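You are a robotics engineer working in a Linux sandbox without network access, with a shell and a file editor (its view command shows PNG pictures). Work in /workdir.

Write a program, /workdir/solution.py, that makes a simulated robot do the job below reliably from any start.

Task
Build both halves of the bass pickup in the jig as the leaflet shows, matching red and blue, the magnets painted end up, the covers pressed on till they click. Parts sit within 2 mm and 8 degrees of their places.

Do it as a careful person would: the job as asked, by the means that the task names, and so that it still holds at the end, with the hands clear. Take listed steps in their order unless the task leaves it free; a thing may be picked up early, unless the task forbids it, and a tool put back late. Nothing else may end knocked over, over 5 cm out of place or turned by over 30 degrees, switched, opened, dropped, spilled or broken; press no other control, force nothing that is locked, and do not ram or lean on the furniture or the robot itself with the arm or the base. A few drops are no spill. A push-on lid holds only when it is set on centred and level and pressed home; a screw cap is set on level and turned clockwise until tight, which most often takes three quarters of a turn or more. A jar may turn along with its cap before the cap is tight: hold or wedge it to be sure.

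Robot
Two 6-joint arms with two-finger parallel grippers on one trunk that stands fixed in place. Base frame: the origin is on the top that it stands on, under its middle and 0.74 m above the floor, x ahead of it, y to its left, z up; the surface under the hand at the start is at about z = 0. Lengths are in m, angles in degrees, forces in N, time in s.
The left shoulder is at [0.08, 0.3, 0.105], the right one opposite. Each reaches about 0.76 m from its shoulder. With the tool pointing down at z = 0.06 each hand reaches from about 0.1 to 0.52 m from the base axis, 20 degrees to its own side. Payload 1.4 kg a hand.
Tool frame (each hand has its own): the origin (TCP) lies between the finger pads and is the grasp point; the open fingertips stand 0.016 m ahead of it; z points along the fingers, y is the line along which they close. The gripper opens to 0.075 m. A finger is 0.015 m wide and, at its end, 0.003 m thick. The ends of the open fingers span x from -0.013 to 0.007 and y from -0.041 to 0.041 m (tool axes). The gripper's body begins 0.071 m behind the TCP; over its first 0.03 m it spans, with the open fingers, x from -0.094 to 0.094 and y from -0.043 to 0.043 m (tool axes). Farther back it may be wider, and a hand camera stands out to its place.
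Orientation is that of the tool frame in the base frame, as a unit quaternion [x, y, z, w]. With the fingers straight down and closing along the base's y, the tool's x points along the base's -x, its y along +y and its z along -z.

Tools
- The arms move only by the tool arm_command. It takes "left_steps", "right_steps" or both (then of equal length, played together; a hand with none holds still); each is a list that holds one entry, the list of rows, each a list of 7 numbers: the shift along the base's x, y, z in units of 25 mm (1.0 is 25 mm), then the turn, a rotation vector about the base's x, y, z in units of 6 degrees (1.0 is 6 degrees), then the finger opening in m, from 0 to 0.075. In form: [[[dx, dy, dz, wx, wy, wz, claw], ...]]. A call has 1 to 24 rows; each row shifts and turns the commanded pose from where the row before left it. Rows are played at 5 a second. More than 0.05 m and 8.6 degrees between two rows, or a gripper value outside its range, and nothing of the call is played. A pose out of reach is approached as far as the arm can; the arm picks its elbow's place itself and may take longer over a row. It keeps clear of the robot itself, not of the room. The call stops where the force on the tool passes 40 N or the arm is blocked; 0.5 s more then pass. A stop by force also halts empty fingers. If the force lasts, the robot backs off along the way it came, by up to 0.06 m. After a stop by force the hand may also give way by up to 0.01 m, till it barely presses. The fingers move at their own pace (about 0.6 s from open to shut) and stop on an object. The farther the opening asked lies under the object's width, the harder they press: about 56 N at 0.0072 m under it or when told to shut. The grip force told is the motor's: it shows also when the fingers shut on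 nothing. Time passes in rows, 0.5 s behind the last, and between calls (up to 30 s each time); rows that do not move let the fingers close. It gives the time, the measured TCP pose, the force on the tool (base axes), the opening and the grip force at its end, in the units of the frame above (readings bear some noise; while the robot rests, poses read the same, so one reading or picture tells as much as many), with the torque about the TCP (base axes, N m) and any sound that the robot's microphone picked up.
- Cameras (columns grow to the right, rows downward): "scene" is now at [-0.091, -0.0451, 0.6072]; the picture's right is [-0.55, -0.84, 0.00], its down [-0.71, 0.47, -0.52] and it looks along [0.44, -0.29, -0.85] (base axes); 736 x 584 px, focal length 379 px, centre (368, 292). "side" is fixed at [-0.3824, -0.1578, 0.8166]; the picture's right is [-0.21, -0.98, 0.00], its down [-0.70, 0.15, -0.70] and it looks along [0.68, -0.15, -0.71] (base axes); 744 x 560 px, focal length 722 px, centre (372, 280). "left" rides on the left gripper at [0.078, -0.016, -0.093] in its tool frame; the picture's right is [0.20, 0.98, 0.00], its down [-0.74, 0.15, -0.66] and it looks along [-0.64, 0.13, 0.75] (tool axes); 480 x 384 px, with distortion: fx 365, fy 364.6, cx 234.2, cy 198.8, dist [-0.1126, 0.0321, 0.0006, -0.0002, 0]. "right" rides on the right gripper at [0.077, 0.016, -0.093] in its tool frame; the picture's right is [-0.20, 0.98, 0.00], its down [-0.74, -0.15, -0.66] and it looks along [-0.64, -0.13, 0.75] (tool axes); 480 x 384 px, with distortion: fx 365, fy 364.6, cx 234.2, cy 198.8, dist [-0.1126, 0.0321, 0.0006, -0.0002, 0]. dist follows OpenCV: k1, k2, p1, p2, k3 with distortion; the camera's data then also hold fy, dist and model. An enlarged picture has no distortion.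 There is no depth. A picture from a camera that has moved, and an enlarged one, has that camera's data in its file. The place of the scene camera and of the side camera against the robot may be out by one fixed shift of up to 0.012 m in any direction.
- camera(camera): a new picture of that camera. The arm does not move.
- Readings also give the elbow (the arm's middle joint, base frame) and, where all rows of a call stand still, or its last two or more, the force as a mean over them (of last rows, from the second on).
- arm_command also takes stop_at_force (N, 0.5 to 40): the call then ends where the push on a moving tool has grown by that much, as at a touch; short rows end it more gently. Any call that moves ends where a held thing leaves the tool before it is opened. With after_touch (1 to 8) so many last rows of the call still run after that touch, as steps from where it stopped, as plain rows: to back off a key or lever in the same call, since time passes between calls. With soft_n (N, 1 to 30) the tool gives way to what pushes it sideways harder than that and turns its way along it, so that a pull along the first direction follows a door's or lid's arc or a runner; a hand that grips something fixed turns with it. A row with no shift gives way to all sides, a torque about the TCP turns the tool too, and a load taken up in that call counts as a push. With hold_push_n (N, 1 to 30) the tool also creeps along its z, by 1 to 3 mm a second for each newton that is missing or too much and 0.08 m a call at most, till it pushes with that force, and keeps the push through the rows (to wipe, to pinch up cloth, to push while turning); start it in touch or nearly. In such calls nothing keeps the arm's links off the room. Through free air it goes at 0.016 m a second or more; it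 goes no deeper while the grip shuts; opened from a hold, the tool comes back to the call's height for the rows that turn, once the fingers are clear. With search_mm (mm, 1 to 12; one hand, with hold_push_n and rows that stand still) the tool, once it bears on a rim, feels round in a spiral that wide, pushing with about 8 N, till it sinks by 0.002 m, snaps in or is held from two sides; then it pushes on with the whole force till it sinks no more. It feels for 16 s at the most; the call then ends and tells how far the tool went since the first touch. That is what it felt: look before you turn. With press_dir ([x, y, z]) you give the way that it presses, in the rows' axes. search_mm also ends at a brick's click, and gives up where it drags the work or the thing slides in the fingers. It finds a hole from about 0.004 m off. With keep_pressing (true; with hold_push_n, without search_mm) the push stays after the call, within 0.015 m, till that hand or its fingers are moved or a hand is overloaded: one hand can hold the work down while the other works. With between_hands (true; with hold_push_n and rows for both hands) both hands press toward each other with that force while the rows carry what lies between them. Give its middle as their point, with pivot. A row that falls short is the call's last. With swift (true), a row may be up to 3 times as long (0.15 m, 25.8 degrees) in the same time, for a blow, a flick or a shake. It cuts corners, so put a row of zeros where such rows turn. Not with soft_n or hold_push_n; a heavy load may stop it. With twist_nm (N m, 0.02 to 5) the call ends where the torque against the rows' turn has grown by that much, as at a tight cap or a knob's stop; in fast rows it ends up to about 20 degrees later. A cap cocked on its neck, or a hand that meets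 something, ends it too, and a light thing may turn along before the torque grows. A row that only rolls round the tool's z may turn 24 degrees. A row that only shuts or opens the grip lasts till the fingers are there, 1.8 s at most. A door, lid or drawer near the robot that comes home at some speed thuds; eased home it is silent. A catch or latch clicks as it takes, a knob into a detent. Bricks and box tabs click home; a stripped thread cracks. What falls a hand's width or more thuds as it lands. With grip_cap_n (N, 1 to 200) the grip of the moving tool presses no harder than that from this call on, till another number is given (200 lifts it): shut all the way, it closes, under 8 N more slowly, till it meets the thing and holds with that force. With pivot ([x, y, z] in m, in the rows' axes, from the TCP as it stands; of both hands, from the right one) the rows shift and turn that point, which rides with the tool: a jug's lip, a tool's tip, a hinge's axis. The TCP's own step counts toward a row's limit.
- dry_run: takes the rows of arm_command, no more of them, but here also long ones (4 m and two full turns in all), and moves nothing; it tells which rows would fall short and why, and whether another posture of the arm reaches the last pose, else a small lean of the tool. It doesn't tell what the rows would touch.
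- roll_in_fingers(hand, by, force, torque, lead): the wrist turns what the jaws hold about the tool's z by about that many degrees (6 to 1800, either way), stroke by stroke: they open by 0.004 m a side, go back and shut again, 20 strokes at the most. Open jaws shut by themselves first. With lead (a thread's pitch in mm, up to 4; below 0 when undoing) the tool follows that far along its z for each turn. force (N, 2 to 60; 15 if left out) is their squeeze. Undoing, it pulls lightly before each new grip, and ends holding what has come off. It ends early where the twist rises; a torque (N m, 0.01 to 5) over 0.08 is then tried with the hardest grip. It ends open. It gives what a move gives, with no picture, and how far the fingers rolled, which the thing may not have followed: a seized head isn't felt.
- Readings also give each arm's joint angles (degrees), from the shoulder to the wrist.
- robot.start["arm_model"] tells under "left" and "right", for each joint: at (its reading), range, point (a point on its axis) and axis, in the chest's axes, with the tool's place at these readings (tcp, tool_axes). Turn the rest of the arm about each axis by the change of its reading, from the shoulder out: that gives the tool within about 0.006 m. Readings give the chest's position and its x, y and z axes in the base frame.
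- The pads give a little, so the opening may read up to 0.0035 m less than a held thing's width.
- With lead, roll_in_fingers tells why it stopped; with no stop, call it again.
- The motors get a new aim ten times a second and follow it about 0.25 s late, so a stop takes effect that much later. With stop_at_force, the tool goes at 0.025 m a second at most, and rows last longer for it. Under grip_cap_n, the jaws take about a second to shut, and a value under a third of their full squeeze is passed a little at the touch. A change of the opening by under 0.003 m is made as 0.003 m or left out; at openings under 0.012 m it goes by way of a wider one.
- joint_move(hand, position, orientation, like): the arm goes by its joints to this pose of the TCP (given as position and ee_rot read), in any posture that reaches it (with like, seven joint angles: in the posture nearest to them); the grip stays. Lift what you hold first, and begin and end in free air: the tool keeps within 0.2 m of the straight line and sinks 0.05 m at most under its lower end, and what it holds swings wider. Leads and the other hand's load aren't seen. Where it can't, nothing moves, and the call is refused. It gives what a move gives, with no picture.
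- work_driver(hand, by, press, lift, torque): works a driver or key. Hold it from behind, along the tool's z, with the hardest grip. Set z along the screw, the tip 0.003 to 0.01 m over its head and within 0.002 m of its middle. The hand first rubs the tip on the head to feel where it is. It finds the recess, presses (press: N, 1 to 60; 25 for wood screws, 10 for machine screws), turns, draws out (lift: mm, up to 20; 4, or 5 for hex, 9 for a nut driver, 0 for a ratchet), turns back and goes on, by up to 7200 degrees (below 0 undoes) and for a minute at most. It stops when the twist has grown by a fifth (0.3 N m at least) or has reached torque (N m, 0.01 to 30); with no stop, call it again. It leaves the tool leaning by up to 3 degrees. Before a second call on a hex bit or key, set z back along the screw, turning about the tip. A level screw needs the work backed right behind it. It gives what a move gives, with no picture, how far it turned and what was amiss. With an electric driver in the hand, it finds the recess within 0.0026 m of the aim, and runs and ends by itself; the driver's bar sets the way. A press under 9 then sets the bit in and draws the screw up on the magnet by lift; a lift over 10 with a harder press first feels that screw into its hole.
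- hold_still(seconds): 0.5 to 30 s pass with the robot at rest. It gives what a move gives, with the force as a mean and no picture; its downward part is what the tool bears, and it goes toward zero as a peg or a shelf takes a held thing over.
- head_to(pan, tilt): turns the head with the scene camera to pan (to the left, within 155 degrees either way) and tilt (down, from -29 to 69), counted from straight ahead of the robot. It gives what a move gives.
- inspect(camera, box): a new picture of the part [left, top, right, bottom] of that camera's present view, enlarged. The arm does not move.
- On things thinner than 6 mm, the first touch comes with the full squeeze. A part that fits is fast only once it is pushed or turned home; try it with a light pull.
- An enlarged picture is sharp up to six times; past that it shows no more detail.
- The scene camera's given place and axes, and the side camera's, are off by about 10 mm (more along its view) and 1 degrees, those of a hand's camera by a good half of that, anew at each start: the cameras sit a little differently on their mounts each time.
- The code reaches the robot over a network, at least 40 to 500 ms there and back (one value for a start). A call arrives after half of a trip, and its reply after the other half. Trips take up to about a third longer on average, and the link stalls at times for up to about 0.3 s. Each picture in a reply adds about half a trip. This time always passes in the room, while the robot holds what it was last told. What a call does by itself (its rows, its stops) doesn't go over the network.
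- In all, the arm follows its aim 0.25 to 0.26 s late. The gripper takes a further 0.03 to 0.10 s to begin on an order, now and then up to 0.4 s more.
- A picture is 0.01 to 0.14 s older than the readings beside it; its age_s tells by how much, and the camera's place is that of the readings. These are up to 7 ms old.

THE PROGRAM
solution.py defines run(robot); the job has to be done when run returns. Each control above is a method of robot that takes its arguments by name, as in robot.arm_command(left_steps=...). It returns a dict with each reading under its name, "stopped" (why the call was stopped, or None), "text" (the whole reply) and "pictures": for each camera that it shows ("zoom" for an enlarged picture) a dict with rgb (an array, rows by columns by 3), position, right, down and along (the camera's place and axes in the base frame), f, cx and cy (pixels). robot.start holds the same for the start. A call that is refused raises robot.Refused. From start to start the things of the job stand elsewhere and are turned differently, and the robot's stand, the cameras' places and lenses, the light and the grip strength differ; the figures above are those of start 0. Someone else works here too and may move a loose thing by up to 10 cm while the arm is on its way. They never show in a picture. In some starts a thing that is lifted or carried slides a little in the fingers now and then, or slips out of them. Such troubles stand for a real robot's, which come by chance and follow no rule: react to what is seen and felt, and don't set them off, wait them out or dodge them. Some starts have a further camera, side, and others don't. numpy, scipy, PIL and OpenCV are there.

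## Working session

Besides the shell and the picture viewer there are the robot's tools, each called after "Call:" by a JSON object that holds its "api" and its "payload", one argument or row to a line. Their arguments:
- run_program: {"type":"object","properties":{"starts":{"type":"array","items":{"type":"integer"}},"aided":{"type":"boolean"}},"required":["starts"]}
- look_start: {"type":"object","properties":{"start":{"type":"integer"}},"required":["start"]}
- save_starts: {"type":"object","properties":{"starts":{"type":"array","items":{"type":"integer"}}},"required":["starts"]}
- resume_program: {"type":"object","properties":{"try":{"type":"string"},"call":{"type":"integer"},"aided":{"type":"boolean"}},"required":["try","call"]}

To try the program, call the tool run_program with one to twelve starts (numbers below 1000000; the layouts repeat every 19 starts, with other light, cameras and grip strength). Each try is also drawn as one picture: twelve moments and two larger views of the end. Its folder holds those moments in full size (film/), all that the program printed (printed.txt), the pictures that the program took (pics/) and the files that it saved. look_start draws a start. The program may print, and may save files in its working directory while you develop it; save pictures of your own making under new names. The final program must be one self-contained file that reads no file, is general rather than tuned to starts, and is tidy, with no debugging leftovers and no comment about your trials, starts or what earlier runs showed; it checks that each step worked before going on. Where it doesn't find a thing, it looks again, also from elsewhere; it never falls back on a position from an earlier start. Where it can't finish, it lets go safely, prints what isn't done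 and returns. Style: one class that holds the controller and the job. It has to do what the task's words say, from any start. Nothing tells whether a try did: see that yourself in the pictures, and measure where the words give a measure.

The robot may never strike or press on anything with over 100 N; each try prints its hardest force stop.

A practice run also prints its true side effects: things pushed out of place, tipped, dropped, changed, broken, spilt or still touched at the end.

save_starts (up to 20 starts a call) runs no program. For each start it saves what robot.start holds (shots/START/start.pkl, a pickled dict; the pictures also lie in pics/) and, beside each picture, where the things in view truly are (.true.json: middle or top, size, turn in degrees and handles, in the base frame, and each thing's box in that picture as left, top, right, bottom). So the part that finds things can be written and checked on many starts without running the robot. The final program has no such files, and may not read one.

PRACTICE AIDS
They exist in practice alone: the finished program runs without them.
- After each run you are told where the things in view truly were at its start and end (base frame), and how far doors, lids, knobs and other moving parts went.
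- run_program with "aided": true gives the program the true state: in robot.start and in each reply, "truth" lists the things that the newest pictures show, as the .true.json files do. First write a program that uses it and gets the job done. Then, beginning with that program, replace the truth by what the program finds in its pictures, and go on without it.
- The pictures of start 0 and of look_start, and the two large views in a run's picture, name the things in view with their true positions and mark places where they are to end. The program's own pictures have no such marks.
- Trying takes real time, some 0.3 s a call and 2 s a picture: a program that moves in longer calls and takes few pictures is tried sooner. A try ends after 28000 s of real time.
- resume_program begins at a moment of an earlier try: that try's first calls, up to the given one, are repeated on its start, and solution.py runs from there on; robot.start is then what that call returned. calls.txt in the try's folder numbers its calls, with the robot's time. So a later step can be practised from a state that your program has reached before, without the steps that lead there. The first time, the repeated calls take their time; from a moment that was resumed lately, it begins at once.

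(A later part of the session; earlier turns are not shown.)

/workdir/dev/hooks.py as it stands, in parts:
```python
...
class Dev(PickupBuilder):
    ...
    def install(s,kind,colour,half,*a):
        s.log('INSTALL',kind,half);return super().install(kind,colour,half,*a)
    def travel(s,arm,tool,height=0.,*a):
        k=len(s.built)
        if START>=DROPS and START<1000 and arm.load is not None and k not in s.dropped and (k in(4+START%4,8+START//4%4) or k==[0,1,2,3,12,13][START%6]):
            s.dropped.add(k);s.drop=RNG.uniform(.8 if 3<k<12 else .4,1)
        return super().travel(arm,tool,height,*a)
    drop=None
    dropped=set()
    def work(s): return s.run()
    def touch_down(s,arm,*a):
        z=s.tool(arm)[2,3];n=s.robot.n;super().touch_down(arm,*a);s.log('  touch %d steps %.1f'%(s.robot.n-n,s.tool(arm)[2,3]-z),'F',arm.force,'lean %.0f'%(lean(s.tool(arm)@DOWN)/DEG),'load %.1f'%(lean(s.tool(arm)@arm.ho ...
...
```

```bash
cd /workdir && sed -i 's/s\.dropped/s.tested/g; s/    dropped=set()/    tested=set()/' dev/hooks.py && sh dev/mk.sh && cat src/a_geometry.py src/b_edges.py src/c_models.py
```

```text
1910 solution.py
"""Builds both halves of the split bass pickup in its jig.

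Lengths are in millimetres and angles in radians, except at the calls to the robot.
Poses are 4x4 matrices. A part's frame lies in the middle of its underside, x along its length.
"""
import heapq
import re
from contextlib import suppress
from itertools import islice, product
from types import SimpleNamespace

import cv2
import numpy as np
from scipy.optimize import least_squares
from scipy.spatial import ConvexHull
from scipy.spatial.transform import Rotation

DEG = np.pi / 180
LEVER = np.array([1, 1, 1, 200, 200, 200])      # weighs turns against shifts
inv = np.linalg.inv
norm = np.linalg.norm


# ---------------------------------------------------------------- geometry

def pose(x=0.0, y=0.0, z=0.0, rx=0.0, ry=0.0, rz=0.0):
    """The pose with this position and rotation vector."""
    result = np.eye(4)
    result[:3, :3] = cv2.Rodrigues(np.array([rx, ry, rz], float))[0]
    result[:3, 3] = x, y, z
    return result


def coordinates(frame):
    """Position and rotation vector of a pose."""
    r = frame[:3, :3]
    skew = np.array([r[2, 1] - r[1, 2], r[0, 2] - r[2, 0], r[1, 0] - r[0, 1]]) / 2
    sine, cosine = norm(skew), (np.trace(r) - 1) / 2
    if cosine < -0.9:
        return np.r_[frame[:3, 3], Rotation.from_matrix(r).as_rotvec()]
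    return np.r_[frame[:3, 3], skew * np.arctan2(sine, cosine) / max(sine, 1e-15)]


def apply(frame, points):
    return np.asarray(points, float) @ frame[:3, :3].T + frame[:3, 3]


def raised(frame, height):
    return pose(z=height) @ frame


def heading(frame):
    return np.arctan2(frame[1, 0], frame[0, 0])


def levelled(frame, height=None):
    return pose(*frame[:2, 3], frame[2, 3] if height is None else height, rz=heading(frame))


def lean(frame):
    """Angle between the frame's z and the vertical."""
    return np.arccos(np.clip(frame[2, 2], -1, 1))


def apart(frame, other):
    """How far two poses lie apart, their turn counted in."""
    return norm(coordinates(inv(frame) @ other) * LEVER)


def at_height(eye, point, height):
    """The point at that height on the same line of sight."""
    return eye + (point - eye) * (eye[2] - height) / (eye[2] - point[..., 2:])


def wrap(angle, period=2 * np.pi):
    return (angle + period / 2) % period - period / 2


def box(half_x, half_y, low, high):
    return np.array([(x, y, z) for x in (-half_x, half_x) for y in (-half_y, half_y) for z in (low, high)], float)


def planes(corners):
    """The bounding planes (outward normal, offset) of a convex body."""
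    return np.unique(ConvexHull(corners).equations.round(6), axis=0)


def outside(body, points):
    """How far at least each point lies outside a convex body given by its planes."""
    return (points @ body[:, :-1].T + body[:, -1]).max(axis=-1)


def hidden(points, bodies, eye=np.zeros(3), margin=0.5):
    """Which points lie, for the eye, in or behind one of the convex bodies."""
    result = np.zeros(len(points), bool)
    for body in bodies:
        slope = (points - eye) @ body[:, :3].T
        crossing = (margin - body[:, 3] - body[:, :3] @ eye) / np.where(slope == 0, 1e-9, slope)
        enter = np.where(slope < 0, crossing, 0).max(axis=1)
        leave = np.where(slope >= 0, crossing, 1).min(axis=1)
        result |= enter < np.minimum(leave, 1)
    return result


# ---------------------------------------------------------------- fitting edge models to pictures
# An edge model has a row for each sample: point, tangent (the inside lies to its left as the
# camera sees it), the colour direction in which the inside differs (zeros for any) and the
# farthest that it may be sought without being mistaken for a neighbouring edge.

ANY = np.zeros(3)
DARK = np.array([-0.58, -0.58, -0.58])
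REDDER = np.array([0.75, -0.6, -0.15])
BLUER = np.array([-0.65, -0.1, 0.75])


def make_view(picture):
    """A picture with its lens data and the camera pose that the robot reports."""
    axes = np.array([picture["right"], picture["down"], picture["along"]]).T
    rgb = np.asarray(picture["rgb"], np.float32)
    return SimpleNamespace(
        rgb=cv2.GaussianBlur(rgb, (0, 0), 0.8),
        size=np.array(rgb.shape[1::-1]),
        focal=np.array([picture["f"], picture.get("fy", picture["f"])]),
        centre=np.array([picture["cx"], picture["cy"]]) - 0.5,
        dist=np.array(picture.get("dist", np.zeros(5)), float),
        pose=pose(*np.array(picture["position"]) * 1000, *Rotation.from_matrix(axes).as_rotvec()))


def project(view, points):
    """Pixels of points in the camera frame."""
    depth = np.maximum(points[..., 2], 1.0)
    x, y = np.clip(points[..., 0] / depth, -9, 9), np.clip(points[..., 1] / depth, -9, 9)
    if view.dist.any():
        k1, k2, p1, p2, k3 = view.dist
        r = np.minimum(x * x + y * y, 2.0)
        gain = 1 + r * (k1 + r * (k2 + r * k3))
        x, y = x * gain + 2 * p1 * x * y + p2 * (r + 2 * x * x), y * gain + 2 * p2 * x * y + p1 * (r + 2 * y * y)
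    return np.stack([x, y], axis=-1) * view.focal + view.centre


def rays(view, pixels):
    """Directions (camera frame, depth 1) of pixels."""
    flat = (np.reshape(pixels, (-1, 1, 2)) - view.centre) / view.focal
    flat = cv2.undistortPoints(flat, np.eye(3), view.dist)[:, 0]
    return np.c_[flat, np.ones(len(flat))]


def on_plane(view, pixels, height):
    """Where the pixels' rays meet the level plane at that height."""
    along = rays(view, pixels) @ view.pose[:3, :3].T
    return view.pose[:3, 3] + along * (height - view.pose[2, 3]) / np.minimum(along[:, 2:], -1e-3)


def in_picture(view, pixels, border=4):
    return ((pixels > border) & (pixels < view.size - 1 - border)).all(axis=-1)


def sample(image, pixels):
    pixels = np.asarray(pixels, np.float32)
    return cv2.remap(image, pixels[..., 0], pixels[..., 1], cv2.INTER_LINEAR, borderMode=cv2.BORDER_REPLICATE)


def line_edge(start, end, count, colour=ANY, reach=np.inf):
    start, end = np.array(start, float), np.array(end, float)
    points = np.linspace(start, end, count + 2)[1:-1]
    return np.c_[points, np.tile(np.r_[(end - start) / norm(end - start), colour, reach], (count, 1))]


def circle_edge(x, radius, z, colour, count=24, reach=np.inf):
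    angle = (np.arange(count) + 0.5) * 2 * np.pi / count
    c, s = np.cos(angle), np.sin(angle)
    return np.c_[x + radius * c, radius * s, np.full(count, z), -s, c, np.tile([0, *colour, reach], (count, 1))]


def rectangle_edge(a, b, z, colour, corner=0.0, spacing=2.0, reach=np.inf):
    """The straight sides of a rectangle with half sizes a, b and rounded corners."""
    c, d = a - corner, b - corner
    sides = (((-c, -b), (c, -b), c), ((a, -d), (a, d), d), ((c, b), (-c, b), c), ((-a, d), (-a, -d), d))
    return np.vstack([line_edge((*p, z), (*q, z), int(2 * half / spacing), colour, reach) for p, q, half in sides])


def moved(edges, frame):
    return np.c_[apply(frame, edges[:, :3]), edges[:, 3:6] @ frame[:3, :3].T, edges[:, 6:]]


def facing(edges, eye):
    """Cosine between the line of sight and the upright wall under each sample of a level edge."""
    sight = eye - edges[:, :3]
    return (sight[:, 0] * edges[:, 4] - sight[:, 1] * edges[:, 3]) / norm(sight, axis=1)


def silhouette(top_edges, foot, eye):
    """The outline of an upright prism: its foot where the wall faces the eye, else its top."""
    result = top_edges.copy()
    result[facing(top_edges, eye) > 0, 2] = foot
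    return result


def find_edges(view, edges, reach):
    """Seeks each sample (camera frame) across its edge: pixel found, normal, and the contrast there."""
    pixels = project(view, edges[:, :3])
    along = project(view, edges[:, :3] + 0.1 * edges[:, 3:6]) - pixels
    along /= norm(along, axis=1, keepdims=True) + 1e-12
    across = np.c_[-along[:, 1], along[:, 0]]
    steps = np.arange(-reach - 2, reach + 3)
    line = pixels[:, None] + across[:, None] * steps[:, None]
    profile = sum(sample(view.rgb, line + shift * along[:, None]) for shift in (-1.5, 0, 1.5)) / 3
    change = (profile[:, :-2] - profile[:, 2:]) / 2
    colour = edges[:, None, 6:9]
    score = np.where(colour.any(axis=2), (change * colour).sum(axis=2), norm(change, axis=2))
    middle = score[:, 1:-1]
    peaks = middle * ((middle >= score[:, :-2]) & (middle > score[:, 2:])) * np.exp(-0.5 * (steps[2:-2] / reach) ** 2)
    rows, best = np.arange(len(edges)), peaks.argmax(axis=1)
    before, at, after = (score[rows, best + i] for i in range(3))
    offset = steps[2:-2][best] + np.clip(0.5 * (before - after) / np.minimum(before - 2 * at + after, -1e-6), -1, 1)
    return pixels + across * offset[:, None], across, peaks[rows, best]


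def fit_edges(view, model, guess, spread, reaches, blockers=(), anchor=None):
    """Fits a thing's pose to a view.

    model(eye) gives the edges, spread how far each of the thing's six coordinates (mm, degrees)
    may lie from the anchor (the guess, unless given), reaches the search distance of each round,
    blockers the bodies that hide edges. The result has the pose, the share of the samples that
    are in sight, the share of those that are matched, and its merit against other fits.
    """
    frame, anchor = guess, guess if anchor is None else anchor
    prior = np.diag((np.array(spread) * np.repeat([1, DEG], 3)) ** -2.0)
    into_camera, eye = inv(view.pose), view.pose[:3, 3]
    for reach in reaches:
        every = model(apply(inv(frame), eye))
        seen = apply(into_camera @ frame, every[:, :3])
        scale = view.focal[0] / max(np.median(seen[:, 2]), 50)
        pixel_reach = int(np.clip(reach * scale, 2, 40))
        edges = every[in_picture(view, project(view, seen)) & (every[:, 9] * scale >= pixel_reach)
                      & ~hidden(apply(frame, every[:, :3]), blockers, eye)]
        if len(edges) < 8:
            return SimpleNamespace(pose=guess, in_sight=0.0, share=0.0, merit=0.0)
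        pixels, across, contrast = find_edges(view, moved(edges, into_camera @ frame), pixel_reach)
        found, noise = contrast > 1.2, np.hypot(0.6, 0.1 * scale)

        def misses(points):
            return ((project(view, apply(into_camera @ frame, points)) - pixels) * across).sum(axis=-1)

        miss = misses(edges[:, :3])
        slope = (misses(edges[:, :3] + 1e-5 * np.eye(3)[:, None]) - miss).T / 1e-5
        slope = np.c_[slope, np.cross(edges[:, :3], slope)]
        for step in range(4):
            width = max(0.7 * pixel_reach * 0.7 ** step, noise)
            weight = found * np.tanh(contrast / 3) / (width * (1 + (miss / width) ** 2)) ** 2 * min(1, 60 / len(edges))
            pull = slope.T @ (weight * miss) + prior @ coordinates(inv(anchor) @ frame)
            frame = frame @ pose(*-np.linalg.solve(slope.T @ (slope * weight[:, None]) + prior, pull))
            miss = misses(edges[:, :3])
    share = np.mean(np.tanh(contrast / 3) * found * (np.abs(miss) < 1.6 * noise))
    return SimpleNamespace(pose=frame, in_sight=len(edges) / len(every), share=share, merit=share ** 2 * len(edges))


def fit_around(view, model, guess, spread, reaches, blockers=()):
    """The best of several fits that begin a first reach apart."""
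    steps = (0, -reaches[0], reaches[0])
    return max((fit_edges(view, model, guess @ pose(x, y), spread, reaches, blockers, guess)
                for x in steps for y in steps), key=lambda fit: fit.merit)


# ---------------------------------------------------------------- the things and the hand

SIZES = {"plate": (31, 15, 8), "coil": (28, 12, 14), "magnet": (4, 4, 19), "fallen magnet": (9.5, 4, 8),
         "cover": (31, 15, 12), "holder": (70, 18, 12), "label": (32, 9, 0.2),
         "jig": (100, 45, 18)}                              # half length, half width, height
PART_COUNTS = {"plate": 2, "coil": 2, "magnet": 8, "cover": 2}
JIG_TOP = SIZES["jig"][2]
NESTS = {"red": (-48, 6.1), "blue": (48, 6.1)}              # beside the label of that colour
LABEL_ROW = -31
HOLES = (-17.25, -5.75, 5.75, 17.25)
PAINT = {"red": REDDER, "blue": BLUER}
PAINT_FOOT = 10.5                                           # a magnet is bare below this height
PAINT_MIDDLES = {"magnet": (0, 0, 14.7), "fallen magnet": (5.2, 0, 4)}
FALLEN = pose(-9.5, 0, 4, ry=np.pi / 2)                     # a magnet's own frame when it lies, painted end toward x
BRACKET_HEIGHT = 3.8
PLATE_FLOOR = 3.0
LEAFLET = np.array([(-210, 0, 0), (210, 0, 0), (210, 135, 265), (-210, 135, 265), (-210, 193, 0), (210, 193, 0)])
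LEAFLET_ZONE = np.vstack([LEAFLET, LEAFLET + (0, 0, 28)]) * (1.07, 1, 1)       # with a margin, except at its foot
GRIPPER_BODY = box(94, 43, -101, -71)
FINGERTIP = 16.0
FINGER = np.array([(-65, -90, 10, 28), (-45, -58, 10, 19), (-8, -24, 8, 5.5),
                   (FINGERTIP, -5, 7, 3)])                  # sections: z, back, front, thickness


def jig_edges(eye, colour=None):
    a, b, wall, end = 31.4, 15.45, 5.6, 17
    c, d = a + wall, b + wall
    sides = (((end, -d), (c - 3, -d), 8), ((c, 3 - d), (c, d - 3), 16), ((c - 3, d), (end, d), 8),
             ((end, d), (end, b), 2), ((end, b), (a, b), 6), ((a, b), (a, -b), 14),
             ((a, -b), (end, -b), 6), ((end, -b), (end, -d), 2))
    bracket = np.vstack([line_edge((*p, 0), (*q, 0), count, DARK) for p, q, count in sides])
    brackets = np.vstack([moved(bracket, pose(*nest, JIG_TOP + BRACKET_HEIGHT, rz=turn))
                          for nest in NESTS.values() for turn in (0, np.pi)])
    labels = [moved(rectangle_edge(31.95, 9, JIG_TOP, PAINT[name], spacing=3), pose(x, LABEL_ROW))
              for name, (x, _) in NESTS.items()]
    rim = rectangle_edge(99.2, 44.5, JIG_TOP, BLUER, spacing=6)
    return np.vstack([silhouette(brackets, JIG_TOP, eye), *labels, rim[facing(rim, eye) < -0.1]])


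def plate_edges(eye, colour=None):
    rim, lip = rectangle_edge(30.8, 14.85, 7.9, ANY, 2), rectangle_edge(28.6, 12.55, 8, ANY, 1, reach=1.3)
    return np.vstack([rim, moved(rim, pose(z=-7.8))[facing(rim, eye) > 0.15], lip,
                      moved(lip, pose(z=PLATE_FLOOR - 8))[facing(lip, eye) < -0.3]])


def coil_edges(eye, colour):
    flange = rectangle_edge(28, 12, 11.8, -DARK if colour == "red" else BLUER, 5, reach=1.2)
    return np.vstack([silhouette(rectangle_edge(28, 12, 14, PAINT[colour], 5), 0, eye),
                      flange[facing(flange, eye) > 0.3], *(circle_edge(x, 4.25, 14, DARK) for x in HOLES)])


def cover_edges(eye, colour=None):
    brow = rectangle_edge(31, 15, 11.7, ANY, 2, reach=1.6)
    return np.vstack([silhouette(rectangle_edge(31, 15, 11.7, ANY, 2), 0, eye), brow[facing(brow, eye) > 0.25],
                      *(circle_edge(x, 4.74, 12, DARK) for x in HOLES)])


def magnet_edges(eye, colour, foot=1.6, bare_reach=0.5):
    """The painted end's outline, and the bare end, which is faint where it stands and mirrors the table."""
    def near(edges):
        return edges[facing(edges, eye) > 0]

    paint, toward = PAINT.get(colour, ANY), pose(rz=np.arctan2(eye[1], eye[0]))
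    slope = (eye[2] - 19) / max(norm(eye[:2]), 1)
    flanks = [line_edge(*[(0, 4 * side, z) for z in heights[::side]], 6, ANY, reach) for side in (1, -1)
              for heights, reach in (((PAINT_FOOT, 18.4), np.inf), ((2, PAINT_FOOT), bare_reach))]
    top = circle_edge(0, 4, 19 - 0.6 * min(abs(slope), 1), paint * np.sign(slope), 32)
    edges = [moved(np.vstack(flanks), toward), top[facing(top, eye) * slope < 0],
             near(circle_edge(0, 4, PAINT_FOOT, paint, 32)), near(circle_edge(0, 4, foot, ANY, reach=bare_reach))]
    if slope > 0.3:
        edges += [near(circle_edge(0, radius, z, ANY, reach=0.35)) for radius, z in ((3.4, 19), (4, 18.4))]
    return np.vstack(edges)


def fallen_magnet_edges(eye, colour):
    return moved(magnet_edges(apply(inv(FALLEN), eye), colour, 0.7, np.inf), FALLEN)


def holder_edges(eye, colour=None):
    return np.vstack([silhouette(rectangle_edge(70, 18, 12, ANY, 2, spacing=5), 0, eye),
                      *(circle_edge(x, 5, 12, DARK, 12) for x in (-51, -17, 17, 51))])


def leaflet_edges(eye, colour=None):
    return np.vstack([line_edge(LEAFLET[i], LEAFLET[(i + 1) % 4], 30, -DARK) for i in range(4)])


EDGES = {"plate": plate_edges, "coil": coil_edges, "cover": cover_edges, "magnet": magnet_edges,
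         "fallen magnet": fallen_magnet_edges, "holder": holder_edges}


def make_thing(kind, colour, frame, trust=2.0):
    return SimpleNamespace(kind=kind, colour=colour, pose=frame, trust=trust)


def sort_of(thing):
    """What part a thing is, however it lies."""
    return thing.kind.split()[-1], thing.colour


def edges_of(thing):
    return lambda eye: EDGES[thing.kind](eye, thing.colour)


def corners_of(thing):
    half_length, half_width, height = SIZES[thing.kind]
    return apply(thing.pose, box(half_length, half_width, 0, height))


def body_of(thing, frame=np.eye(4)):
    return planes(apply(frame, corners_of(thing)))


def bracket_bodies(jig=np.eye(4)):
    return [planes(apply(jig @ pose(x + side, y, JIG_TOP), box(10, 21, 0, BRACKET_HEIGHT)))
            for x, y in NESTS.values() for side in (-27, 27)]


def finger_edges(eye, gap):
    """The fingers' outline in the tool frame."""
    outer = (((9.74, 18.29, -45), (7.89, 5.02, -8), 20), ((7.89, 4.79, 0), (7, 2.99, 14), 12),
             ((7, 2.52, 14.54), (7, 0.52, 14.54), 2))
    inner = (((7, 0.52, 16), (-4, 0.52, 16), 8), ((-9.29, 0.52, 13), (-39.22, 0.52, -30), 20))
    edges = []
    for side in (1, -1):
        for *ends, count in outer + inner * bool(side * eye[1] < gap / 2 - 3):
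            ends = [(x, side * (gap / 2 + y), z) for x, y, z in ends]
            edges.append(line_edge(*ends[::side], count, DARK))
    return np.vstack(edges)


def finger_bodies(gap):
    """The corners of each finger's tip and root in the tool frame."""
    return [np.array([(x, side * (gap / 2 + y), z) for z, back, front, thick in pair
                      for x in (back, front) for y in (0, thick)])
            for side in (1, -1) for pair in (FINGER[1:3], FINGER[2:])]


def hand_balls(gap, camera):
    """Balls (centre, radius) that fill the hand, in the tool frame."""
    balls = [(x, y, -72, 24) for x in (-75, -44, -12) for y in (-28, 28)]
    balls += [(*camera + (4, 0, -8), 22), (40, 0, -105, 22), (-44, 0, -120, 36), (-44, 0, -166, 40)]
    for z in (14.5, 11, 7, 2, -3, -9, -16, -25, -35, -47, -62):
        back, front, thick = (np.interp(z, FINGER[:, 0], column) for column in FINGER.T[1:])
        balls += [(x, side * (gap + thick) / 2, z, thick / 2)
                  for x in np.linspace(back + thick / 2, front - thick / 2, 5) for side in (1, -1)]
    return np.array(balls, float)


def part_balls(kind):
    """Points round a part's underside, as balls without a radius."""
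    half_length, half_width, _ = SIZES[kind]
    return np.array([(x, y, 0, 0) for x in np.linspace(-half_length, half_length, 7) for y in (-half_width, half_width)])
```

```bash
cd /workdir && cat src/m_motion.py src/n_look.py
```

```text
# ---------------------------------------------------------------- the controller and the job

class Setback(Exception):
    """A step went wrong in a way that calls for a fresh look."""


class Failure(Exception):
    """A step can't be done."""


class PickupBuilder:
    """Finds the parts, and guides each one into its place by the hand's camera."""

    def __init__(self, robot):
        self.robot = robot
        self.arms = [make_arm(robot.start, name) for name in ("left", "right")]
        self.trunk = trunk_bodies(np.zeros(3), self.arms)
        self.jig = self.leaflet = self.builder = None
        self.loose, self.built = [], []     # things on the table; parts in the jig, in its frame
        self.tabletop = []                  # places where things have been seen to stand
        self.mirages = []                   # places where a thing was sought in vain
        self.shunned = []                   # grasps that failed
        self.outdated = False               # a part has gone astray and is still to be sought
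        self.dropped = None                 # the sort of part that last went astray
        self.clicks = 0
        self.corrections = {"scene": np.eye(4), "side": np.eye(4)}

    # ------------------------------------------------------------ moving

    def take_reading(self, reply):
        self.clicks += bool(re.search("heard:.*(snap|click)", reply["text"]))
        for arm in self.arms:
            arm.motors = motor_angles(arm, reply)
            arm.angles = arm.motors - gear_play(arm.command - arm.motors) + arm.offset
            arm.gap = reply[arm.name + "_finger_gap"] * 1000
            arm.force = np.array(reply.get(arm.name + "_mean force", reply[arm.name + "_contact_force"]))

    def tool(self, arm):
        return tool_pose(arm, arm.angles)

    def rows(self, arm, commands, split=True):
        """The rows that lead through these joint commands, each with the command that it reaches."""
        result, before, waiting = [], arm.command, list(commands)
        while waiting:
            origin, goal = tool_pose(arm, before), tool_pose(arm, waiting[0])
            shift, turn = goal[:3, 3] - origin[:3, 3], coordinates(goal @ inv(origin))[3:]
            if split and (norm(shift) > 49 or norm(turn) > 8.4 * DEG):
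                waiting.insert(0, (before + waiting[0]) / 2)
            else:
                before = waiting.pop(0)
                result.append((np.r_[shift / 25, turn / (6 * DEG), arm.opening / 1000].tolist(), before))
        return result

    def play(self, arm, commands, **options):
        """Plays joint commands and returns the robot's last reply."""
        rows = self.rows(arm, commands)
        for part in np.array_split(np.arange(len(rows)), -(-len(rows) // 24)):
            reply = self.robot.arm_command(**{arm.name + "_steps": [[rows[i][0] for i in part]]}, **options)
            arm.command = rows[part[-1]][1]
            self.take_reading(reply)
            if reply["stopped"]:
                raise Setback(f"the {arm.name} arm stopped: {reply['stopped']}")
            if "out of reach" in reply["text"]:
                raise Setback(f"the {arm.name} arm could not follow")
            if arm.load is not None and arm.gap < 3:
                raise Setback(f"the {arm.load.kind} slipped out")
        return reply

    def move(self, arm, path, speed=0.8, free=True):
        """Follows a path of postures, leading each joint by as much as friction holds it back."""
        if path is None:
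            raise Setback("the way is out of the arm's reach")
        path = np.array([arm.angles, *path])
        frames = [tool_pose(arm, angles) for angles in path]
        steps = [coordinates(inv(a) @ b) for a, b in zip(frames, frames[1:])]
        marks = np.cumsum([0] + [max(norm(step[:3]) / 45, norm(step[3:]) / (7.5 * DEG), 1e-6) for step in steps])
        stations, stride = [marks[-1]], 0.025
        while stations[0] > stride:
            stations.insert(0, stations[0] - stride)
            stride = min(2.2 * stride, speed, max(0.6 * stations[0], 0.15))
        held, way, commands = path[0].copy(), np.zeros(6), []
        for station in stations:
            angles = np.array([np.interp(station, marks, joint) for joint in path.T])
            moving = np.abs(angles - held) > 0.02 * DEG
            way[moving], held[moving] = np.sign(angles - held)[moving], angles[moving]
            lag = np.where(way > 0, arm.lag[1], arm.lag[-1]) * np.abs(way)
            commands.append(np.where(way != 0, held - arm.offset + lag, arm.command))
        rests = 1 if path[-1, 2] > 32 * DEG else 6      # an outstretched arm comes to rest late
        reply = self.play(arm, commands + [commands[-1]] + [commands[-1] - lag / 2] * rests)
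        trailed = commands[-1] + arm.offset - arm.angles
        if free:
            if (np.abs(trailed) > 4 * DEAD_BAND.clip(DEG)).any():
                raise Setback(f"the {arm.name} arm fell short of its goal")
            for sign, lags in arm.lag.items():
                stuck = sign * (arm.angles - path[0]) < 0.04 * DEG
                change = sign * np.clip(sign * trailed, 0.3 * DEAD_BAND, 1.8 * DEAD_BAND) - lags
                lags += np.where(stuck, 0.9 * change + sign * 0.05 * DEG, 0.35 * change) * (way == sign)
        return reply

    def straight(self, arm, goal, speed=0.45, free=True):
        return self.move(arm, straight_path(arm, arm.angles, goal), speed, free)

    def set_fingers(self, arm, opening, **options):
        arm.opening = float(opening)
        return self.play(arm, [arm.command] * 2, **options)

    def regain(self, arm):
        """Makes the commanded pose known again by sending the arm to where it stands."""
        self.take_reading(self.robot.hold_still(seconds=1.0))
        here, arm.command = tool_pose(arm, arm.motors), arm.motors
        with suppress(self.robot.Refused):
            self.take_reading(self.robot.joint_move(
                hand=arm.name, position=((here[:3, 3] - arm.shift) / 1000).tolist(),
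                orientation=Rotation.from_matrix(here[:3, :3]).as_quat().tolist(),
                like=np.insert(arm.motors / DEG, 2, 0).tolist()))

    def nudge(self, arm, frame, goal, tolerance, **options):
        """Takes a frame that rides on the hand toward the goal by the shoulder and the wrist, which step finest.

        A joint stays still if its share of the way is within its tolerance. Returns whether any moved.
        """
        scale = np.array([1, 1, 1, 30])
        slope = jacobian(arm, links(arm, arm.angles), frame[:3, 3])[np.ix_([0, 1, 2, 5], FINE_JOINTS)] * scale[:, None]
        miss = np.r_[goal[:3, 3] - frame[:3, 3], coordinates(goal @ inv(frame))[5]] * scale
        turns = np.linalg.solve(slope, miss)
        turns[np.abs(turns) * norm(slope, axis=0) < tolerance] = 0
        if turns.any():
            self.move(arm, [arm.angles + np.eye(6)[:, FINE_JOINTS] @ turns], **options)
        return turns.any()

    def trim(self, arm, hold, goal, tolerance):
        """Nudges till the readings put the frame that is held so at the goal. Returns whether that took any."""
        count = 0
        while count < 5 and self.nudge(arm, self.tool(arm) @ hold, goal, tolerance):
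            count += 1
        return count > 0

    def settle(self, arm, goal, tolerance=0.8):
        """Brings the tool to the goal on a straight line, and then closer than friction would leave it."""
        self.straight(arm, goal, 0.4)
        self.trim(arm, np.eye(4), goal, tolerance)

    def touch_down(self, arm, steps=4):
        """Lowers the tool in small steps until it bears lightly on something."""
        origin = self.tool(arm)
        for _ in range(steps):
            before = self.tool(arm)
            self.nudge(arm, before, raised(origin, before[2, 3] - origin[2, 3] - 4), (0, 0.5, 9, 9), speed=0.08, free=False)
            if before[2, 3] - self.tool(arm)[2, 3] < 2:
                break

    def rise(self, arm, height):
        """Lifts the tool; at the end of the arm's reach by the shoulder alone."""
        self.move(arm, rising_path(arm, arm.angles, height) or [arm.angles - np.eye(6)[1] * height / 600], 0.5)

    # ------------------------------------------------------------ looking

    def overview(self, camera):
        """A fixed camera's whole view, pieced together from enlarged pictures."""
        plain = self.robot.camera(camera=camera)["pictures"][camera]
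        zoom, size = int(np.ceil(1100 / plain["f"])), np.array(plain["rgb"].shape[1::-1])
        whole = {key: plain[key] for key in ("position", "right", "down", "along")}
        whole.update({key: zoom * plain[key] for key in ("f", "cx", "cy")}, rgb=cv2.resize(plain["rgb"], zoom * size))
        for tile in np.ndindex(zoom, zoom):
            left, top, right, bottom = np.r_[tile * size // zoom, np.add(tile, 1) * size // zoom].tolist()
            piece = self.robot.inspect(camera=camera, box=[left, top, right, bottom])["pictures"]["zoom"]
            gain, scale = plain["rgb"][top:bottom, left:right].mean() / piece["rgb"].mean(), whole["f"] / piece["f"]
            shift = [whole[key] - 0.5 - scale * (piece[key] - 0.5) for key in ("cx", "cy")]
            cv2.warpAffine(cv2.convertScaleAbs(piece["rgb"], alpha=gain), np.c_[scale * np.eye(2), shift],
                           zoom * size, whole["rgb"], borderMode=cv2.BORDER_TRANSPARENT)
        return make_view(whole)

    def look(self, arm, point=None, span=None):
        """The hand camera's view; given a point, enlarged to that span round it."""
        camera, lens = self.tool(arm) @ arm.mount, arm.lens
        if point is None:
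            picture = self.robot.camera(camera=arm.name)["pictures"][arm.name]
        else:
            seen = apply(inv(camera), point)
            half = lens.size / 2 * min(1, span * lens.focal[0] / max(seen[2], 1) / lens.size[0])
            middle = np.clip(project(lens, seen), half, lens.size - half)
            area = np.r_[middle - half, middle + half].round().astype(int).tolist()
            picture = self.robot.inspect(camera=arm.name, box=area)["pictures"]["zoom"]
        view = make_view(picture)
        view.pose = camera
        return view

    def look_at(self, arm, thing, margin):
        return self.look(arm, corners_of(thing).mean(axis=0), 2.5 * (max(SIZES[thing.kind][0], 9) + margin))

    def fingers(self, arm):
        squeeze = 2.0 if arm.opening == 0 else 0.0
        return [planes(apply(self.tool(arm), corners)) for corners in finger_bodies(arm.gap + squeeze)]

    def fixed_views(self):
        """Views from the head and the side, each set right by where it shows the jig."""
        pan, tilt = self.robot.start["head pan, tilt"]
        for arm in self.arms:
            self.park(arm)
        for camera, turn in (("scene", 0), ("side", 0), ("scene", -50), ("scene", 50)):
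            if camera not in self.robot.start["pictures"]:
                continue
            self.robot.head_to(pan=float(pan + turn), tilt=68.0 if turn else float(tilt))
            view = self.overview(camera)
            seen = spot_jig(view, self.built)
            if seen is not None:
                self.jig = levelled(seen, 0) if self.jig is None else self.jig
                self.corrections[camera] = inv(view.pose) @ self.jig @ inv(seen) @ view.pose
            view.pose = view.pose @ self.corrections[camera]
            if self.jig is not None:
                leaflet = spot_leaflet(view) if self.leaflet is None or (camera, turn) == ("scene", 0) else None
                self.leaflet = self.leaflet if leaflet is None else leaflet
                yield view, []

    def take_stand(self, arm, tool):
        """Takes the open hand to a pose for a look, if there is ample room. Returns whether it did."""
        posture, arm.opening = posture_for(arm, tool), 75.0
        return (posture is not None and clearance(balls_at(arm, posture, 75), self.obstacles(arm)) > 15
                and self.travel(arm, tool))

    def jig_stands(self, arm):
        """Takes the hand over the jig, turned to one side after another, and yields at each."""
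        outward = self.jig[:2, 3] - arm.points[0, :2]
        short = max(0, norm(outward) - 350)
        for turn in (-40, 40, -20, 20, 0):
            tool = (pose(*self.jig[:2, 3], 115, rz=np.arctan2(outward[1], outward[0]))
                    @ pose(-short, ry=-short / 1200) @ pose(rz=turn * DEG / (1 + short / 60)) @ DOWN)
            if self.take_stand(arm, tool):
                yield

    def jig_views(self):
        """Views from the builder's hand of the jig's surroundings and of its halves."""
        arm = self.builder
        self.engage(arm)
        for _ in islice(self.jig_stands(arm), 2):
            for middle in (None, *(apply(self.jig, (x, -10, 28)) for x, _ in NESTS.values())):
                yield self.look(arm, middle, 125), self.fingers(arm)

    def hand_views(self):
        """Views from both hands as they sweep over the table round the jig."""
        for arm in self.arms:
            for radius, way in ((170, 1), (340, -1)):
                for bearing in np.radians(np.arange(-140, 141, 28)) * way:
                    tool = pose(*arm.points[0, :2], 130, rz=bearing) @ pose(radius, ry=-radius / 4000) @ DOWN
                    if norm(tool[:2, 3] - self.jig[:2, 3]) < 480:
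                        self.engage(arm)
                        if self.take_stand(arm, tool):
                            yield self.look(arm), self.fingers(arm)

    def fixed_things(self):
        """The jig, its labels and the parts in it."""
        labels = [make_thing("label", colour, pose(x, LABEL_ROW, JIG_TOP)) for colour, (x, _) in NESTS.items()]
        return [make_thing(thing.kind, thing.colour, self.jig @ thing.pose)
                for thing in (make_thing("jig", None, np.eye(4)), *labels, *self.built)]

    def note(self, view, blockers, lost=None):
        """Adds the loose things in a view to those that are known, and corrects those that it shows from near."""
        if self.leaflet is not None:
            blockers = blockers + [planes(apply(self.leaflet, LEAFLET_ZONE))]
        unmatched = list(self.loose)
        for thing in spot_things(view, blockers + self.trunk, self.loose, self.fixed_things(), lost):
            place = thing.pose[:3, 3]
            gaps = [norm(other.pose[:3, 3] - place) if sort_of(other) == sort_of(thing) else np.inf for other in unmatched]
            if min(gaps, default=np.inf) > 20:
                thing.trust -= 0.5 * sum(norm(mirage - place) < 20 for mirage in self.mirages)
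                self.loose.append(thing)
                self.tabletop.append(place[:2])
                continue
            known = unmatched.pop(np.argmin(gaps))
            if norm(place - view.pose[:3, 3]) < 270:
                known.kind, known.pose = thing.kind, turned_like(thing.kind, thing.pose, known.pose)

    def forget(self, thing):
        self.loose = [other for other in self.loose if other is not thing]

    def give_up_on(self, thing, reason):
        self.forget(thing)
        self.mirages.append(thing.pose[:3, 3])
        raise Setback(f"the {thing.kind} {reason}")

    def stock(self, sort):
        return [thing for thing in self.loose if sort in (None, sort_of(thing))]

    def lacks(self, sort):
        """Whether a part of this sort is neither built in nor clearly seen."""
        return sum(sort_of(thing) == sort and thing.trust > 1.3 for thing in self.loose + self.built) < SORTS[sort][1]

    def search(self, sort=None):
        """Looks round, from one place after another, until a thing of that sort (else of any) shows clearly."""
        def clear_ones():
            return sum(thing.trust > 1 for thing in self.stock(sort))

        if sort is not None:            # a part that has dropped on the jig is in the way, so it is sought first
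            before = clear_ones()
            for view, blockers in self.jig_views():
                self.note(view, blockers, sort)
            if clear_ones() > before:
                return
        for views in (self.fixed_views, self.hand_views):
            for view, blockers in views():
                self.note(view, blockers, sort)
                if clear_ones():
                    return
            if self.jig is None:
                raise Setback("the jig is nowhere to be seen")
        if not self.stock(sort):
            raise Failure("the part is nowhere to be seen")

    def find_mount(self, arm):
        """Measures where the camera sits on the hand from how it sees the fingers."""
        view = self.look(arm)
        fit = max((fit_around(view, lambda eye: finger_edges(eye, arm.gap), pose(*view.pose[:3, 2] * depth) @ self.tool(arm),
                              [6, 6, 6, 0.4, 0.4, 0.4], (5, 3, 2, 1, 1)) for depth in (0, -9, 9, -18, 18)),
                  key=lambda fit: fit.merit)
        if fit.share > arm.mount_share:
            arm.mount, arm.mount_share = inv(fit.pose) @ view.pose, fit.share

    def sight_jig(self, arm):
        """Finds the jig in the hand's view, and corrects the arm's model by it."""
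        view, blockers = self.look(arm), self.fingers(arm) + [body_of(part, self.jig) for part in self.built]
        steps = (0,) if arm.sightings else (0, -30, 30)
        fit = max((fit_around(view, jig_edges, self.jig @ pose(x, y), [20, 20, 10, 4, 4, 6], (10, 6, 4, 3, 2, 1, 1), blockers)
                   for x in steps for y in steps), key=lambda fit: fit.merit)
        if fit.share > (0.7 if arm is self.builder else 0.53):
            arm.sightings.append((arm.angles - arm.offset, inv(view.pose) @ fit.pose))
            fit_arm(arm, self.jig)

    def calibrate(self, arm):
        """Shows the jig to the hand's camera from two sides."""
        ready, arm.sightings = tool_pose(arm, READY)[:3, 3] - arm.shift, []
        for _ in self.jig_stands(arm):
            if arm.mount_share < 0.8:
                self.find_mount(arm)
            self.sight_jig(arm)
            if len(arm.sightings) == 2:
                break
        if arm is self.builder:         # the robot's own frame lies where the readings place it
            self.trunk = trunk_bodies((tool_pose(arm, READY + arm.offset)[:3, 3] - ready) * (1, 1, 0), self.arms)

    def relocate(self, arm, thing, doubt):
        """Measures a loose thing that lies within the doubt of where it is noted."""
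        view, fixed = self.look_at(arm, thing, 10 + 2 * doubt), self.fixed_things()
        fit = fit_loose(view, thing, doubt, self.fingers(arm) + [grown(body_of(fixed[0]), -1)], self.loose + fixed)
        if "magnet" in thing.kind and thing.pose[2, 3] > JIG_TOP - 5 and fit.share < 0.8:
            strays = [stray for stray in spot_strays(view, thing.colour, self.fingers(arm), fixed)
                      if norm((stray.pose - thing.pose)[:3, 3]) < 15]
            fit = max(strays, key=lambda stray: stray.share, default=fit)
        if fit.share < 0.55:
            self.give_up_on(thing, "is not where it was")
        thing.kind, thing.pose = fit.kind, turned_like(fit.kind, fit.pose, thing.pose)

    def measure_hold(self, arm, view=None):
        """Measures how the load sits in the fingers, in which it may have slid. Returns whether it was made out."""
        load, fits = arm.load, []
        load.pose = self.tool(arm) @ arm.hold
        doubts, view = (1, 5) if view else (3, 6), view or self.look_at(arm, load, 8)
        for doubt, tip in zip(doubts, (1.5, 6)):
            if not fits or fits[0].share < 0.6:
                fits.append(fit_thing(view, load, (doubt, doubt, tip, 1), doubt, self.fingers(arm)))
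        fit = fits[-1] if fits[-1].merit > 1.3 * fits[0].merit else fits[0]
        if fit.share < 0.35:
            return False
        if "magnet" in load.kind:       # too small for its size to tell its distance
            sight = fit.pose[:3, 3] - view.pose[:3, 3]
            fit.pose[:3, 3] += sight * (norm(load.pose[:3, 3] - view.pose[:3, 3]) / norm(sight) - 1)
        load.pose, arm.hold = fit.pose, inv(self.tool(arm)) @ fit.pose
        return True

    def measure_jig(self, arm, view, jig, newcomer, thorough=False):
        """The jig's pose in a close view, part of which the newcomer may hide."""
        blockers = self.fingers(arm) + [body_of(newcomer)] + [grown(body_of(part, jig), 0.5) for part in self.built]
        fit = (fit_around if thorough else fit_edges)(view, jig_edges, jig, [4, 4, 2, 0.6, 0.6, 1], (3, 2, 1, 0.5), blockers)
        if fit.share < 0.55:
            if thorough:
                raise Setback("the jig is not to be made out")
            return self.measure_jig(arm, view, jig, newcomer, True)
        return fit.pose

    def measure_seated(self, view, jig, part, blockers):
        """Fits a part that sits in the jig with some play, and notes its pose if it is clear."""
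        blockers = blockers + bracket_bodies(jig) + [body_of(other, jig) for other in self.built if other is not part]
        fit = (fit_edges if part.kind == "plate" else fit_around)(
            view, edges_of(part), jig @ part.pose, [0.7, 0.7, 0.1, 0.2, 0.2, 1], (1.2, 0.7, 0.4), blockers)
        if fit.share > 0.7 and fit.merit > 20:
            part.pose = levelled(inv(jig) @ fit.pose, part.pose[2, 3])
        return fit
```

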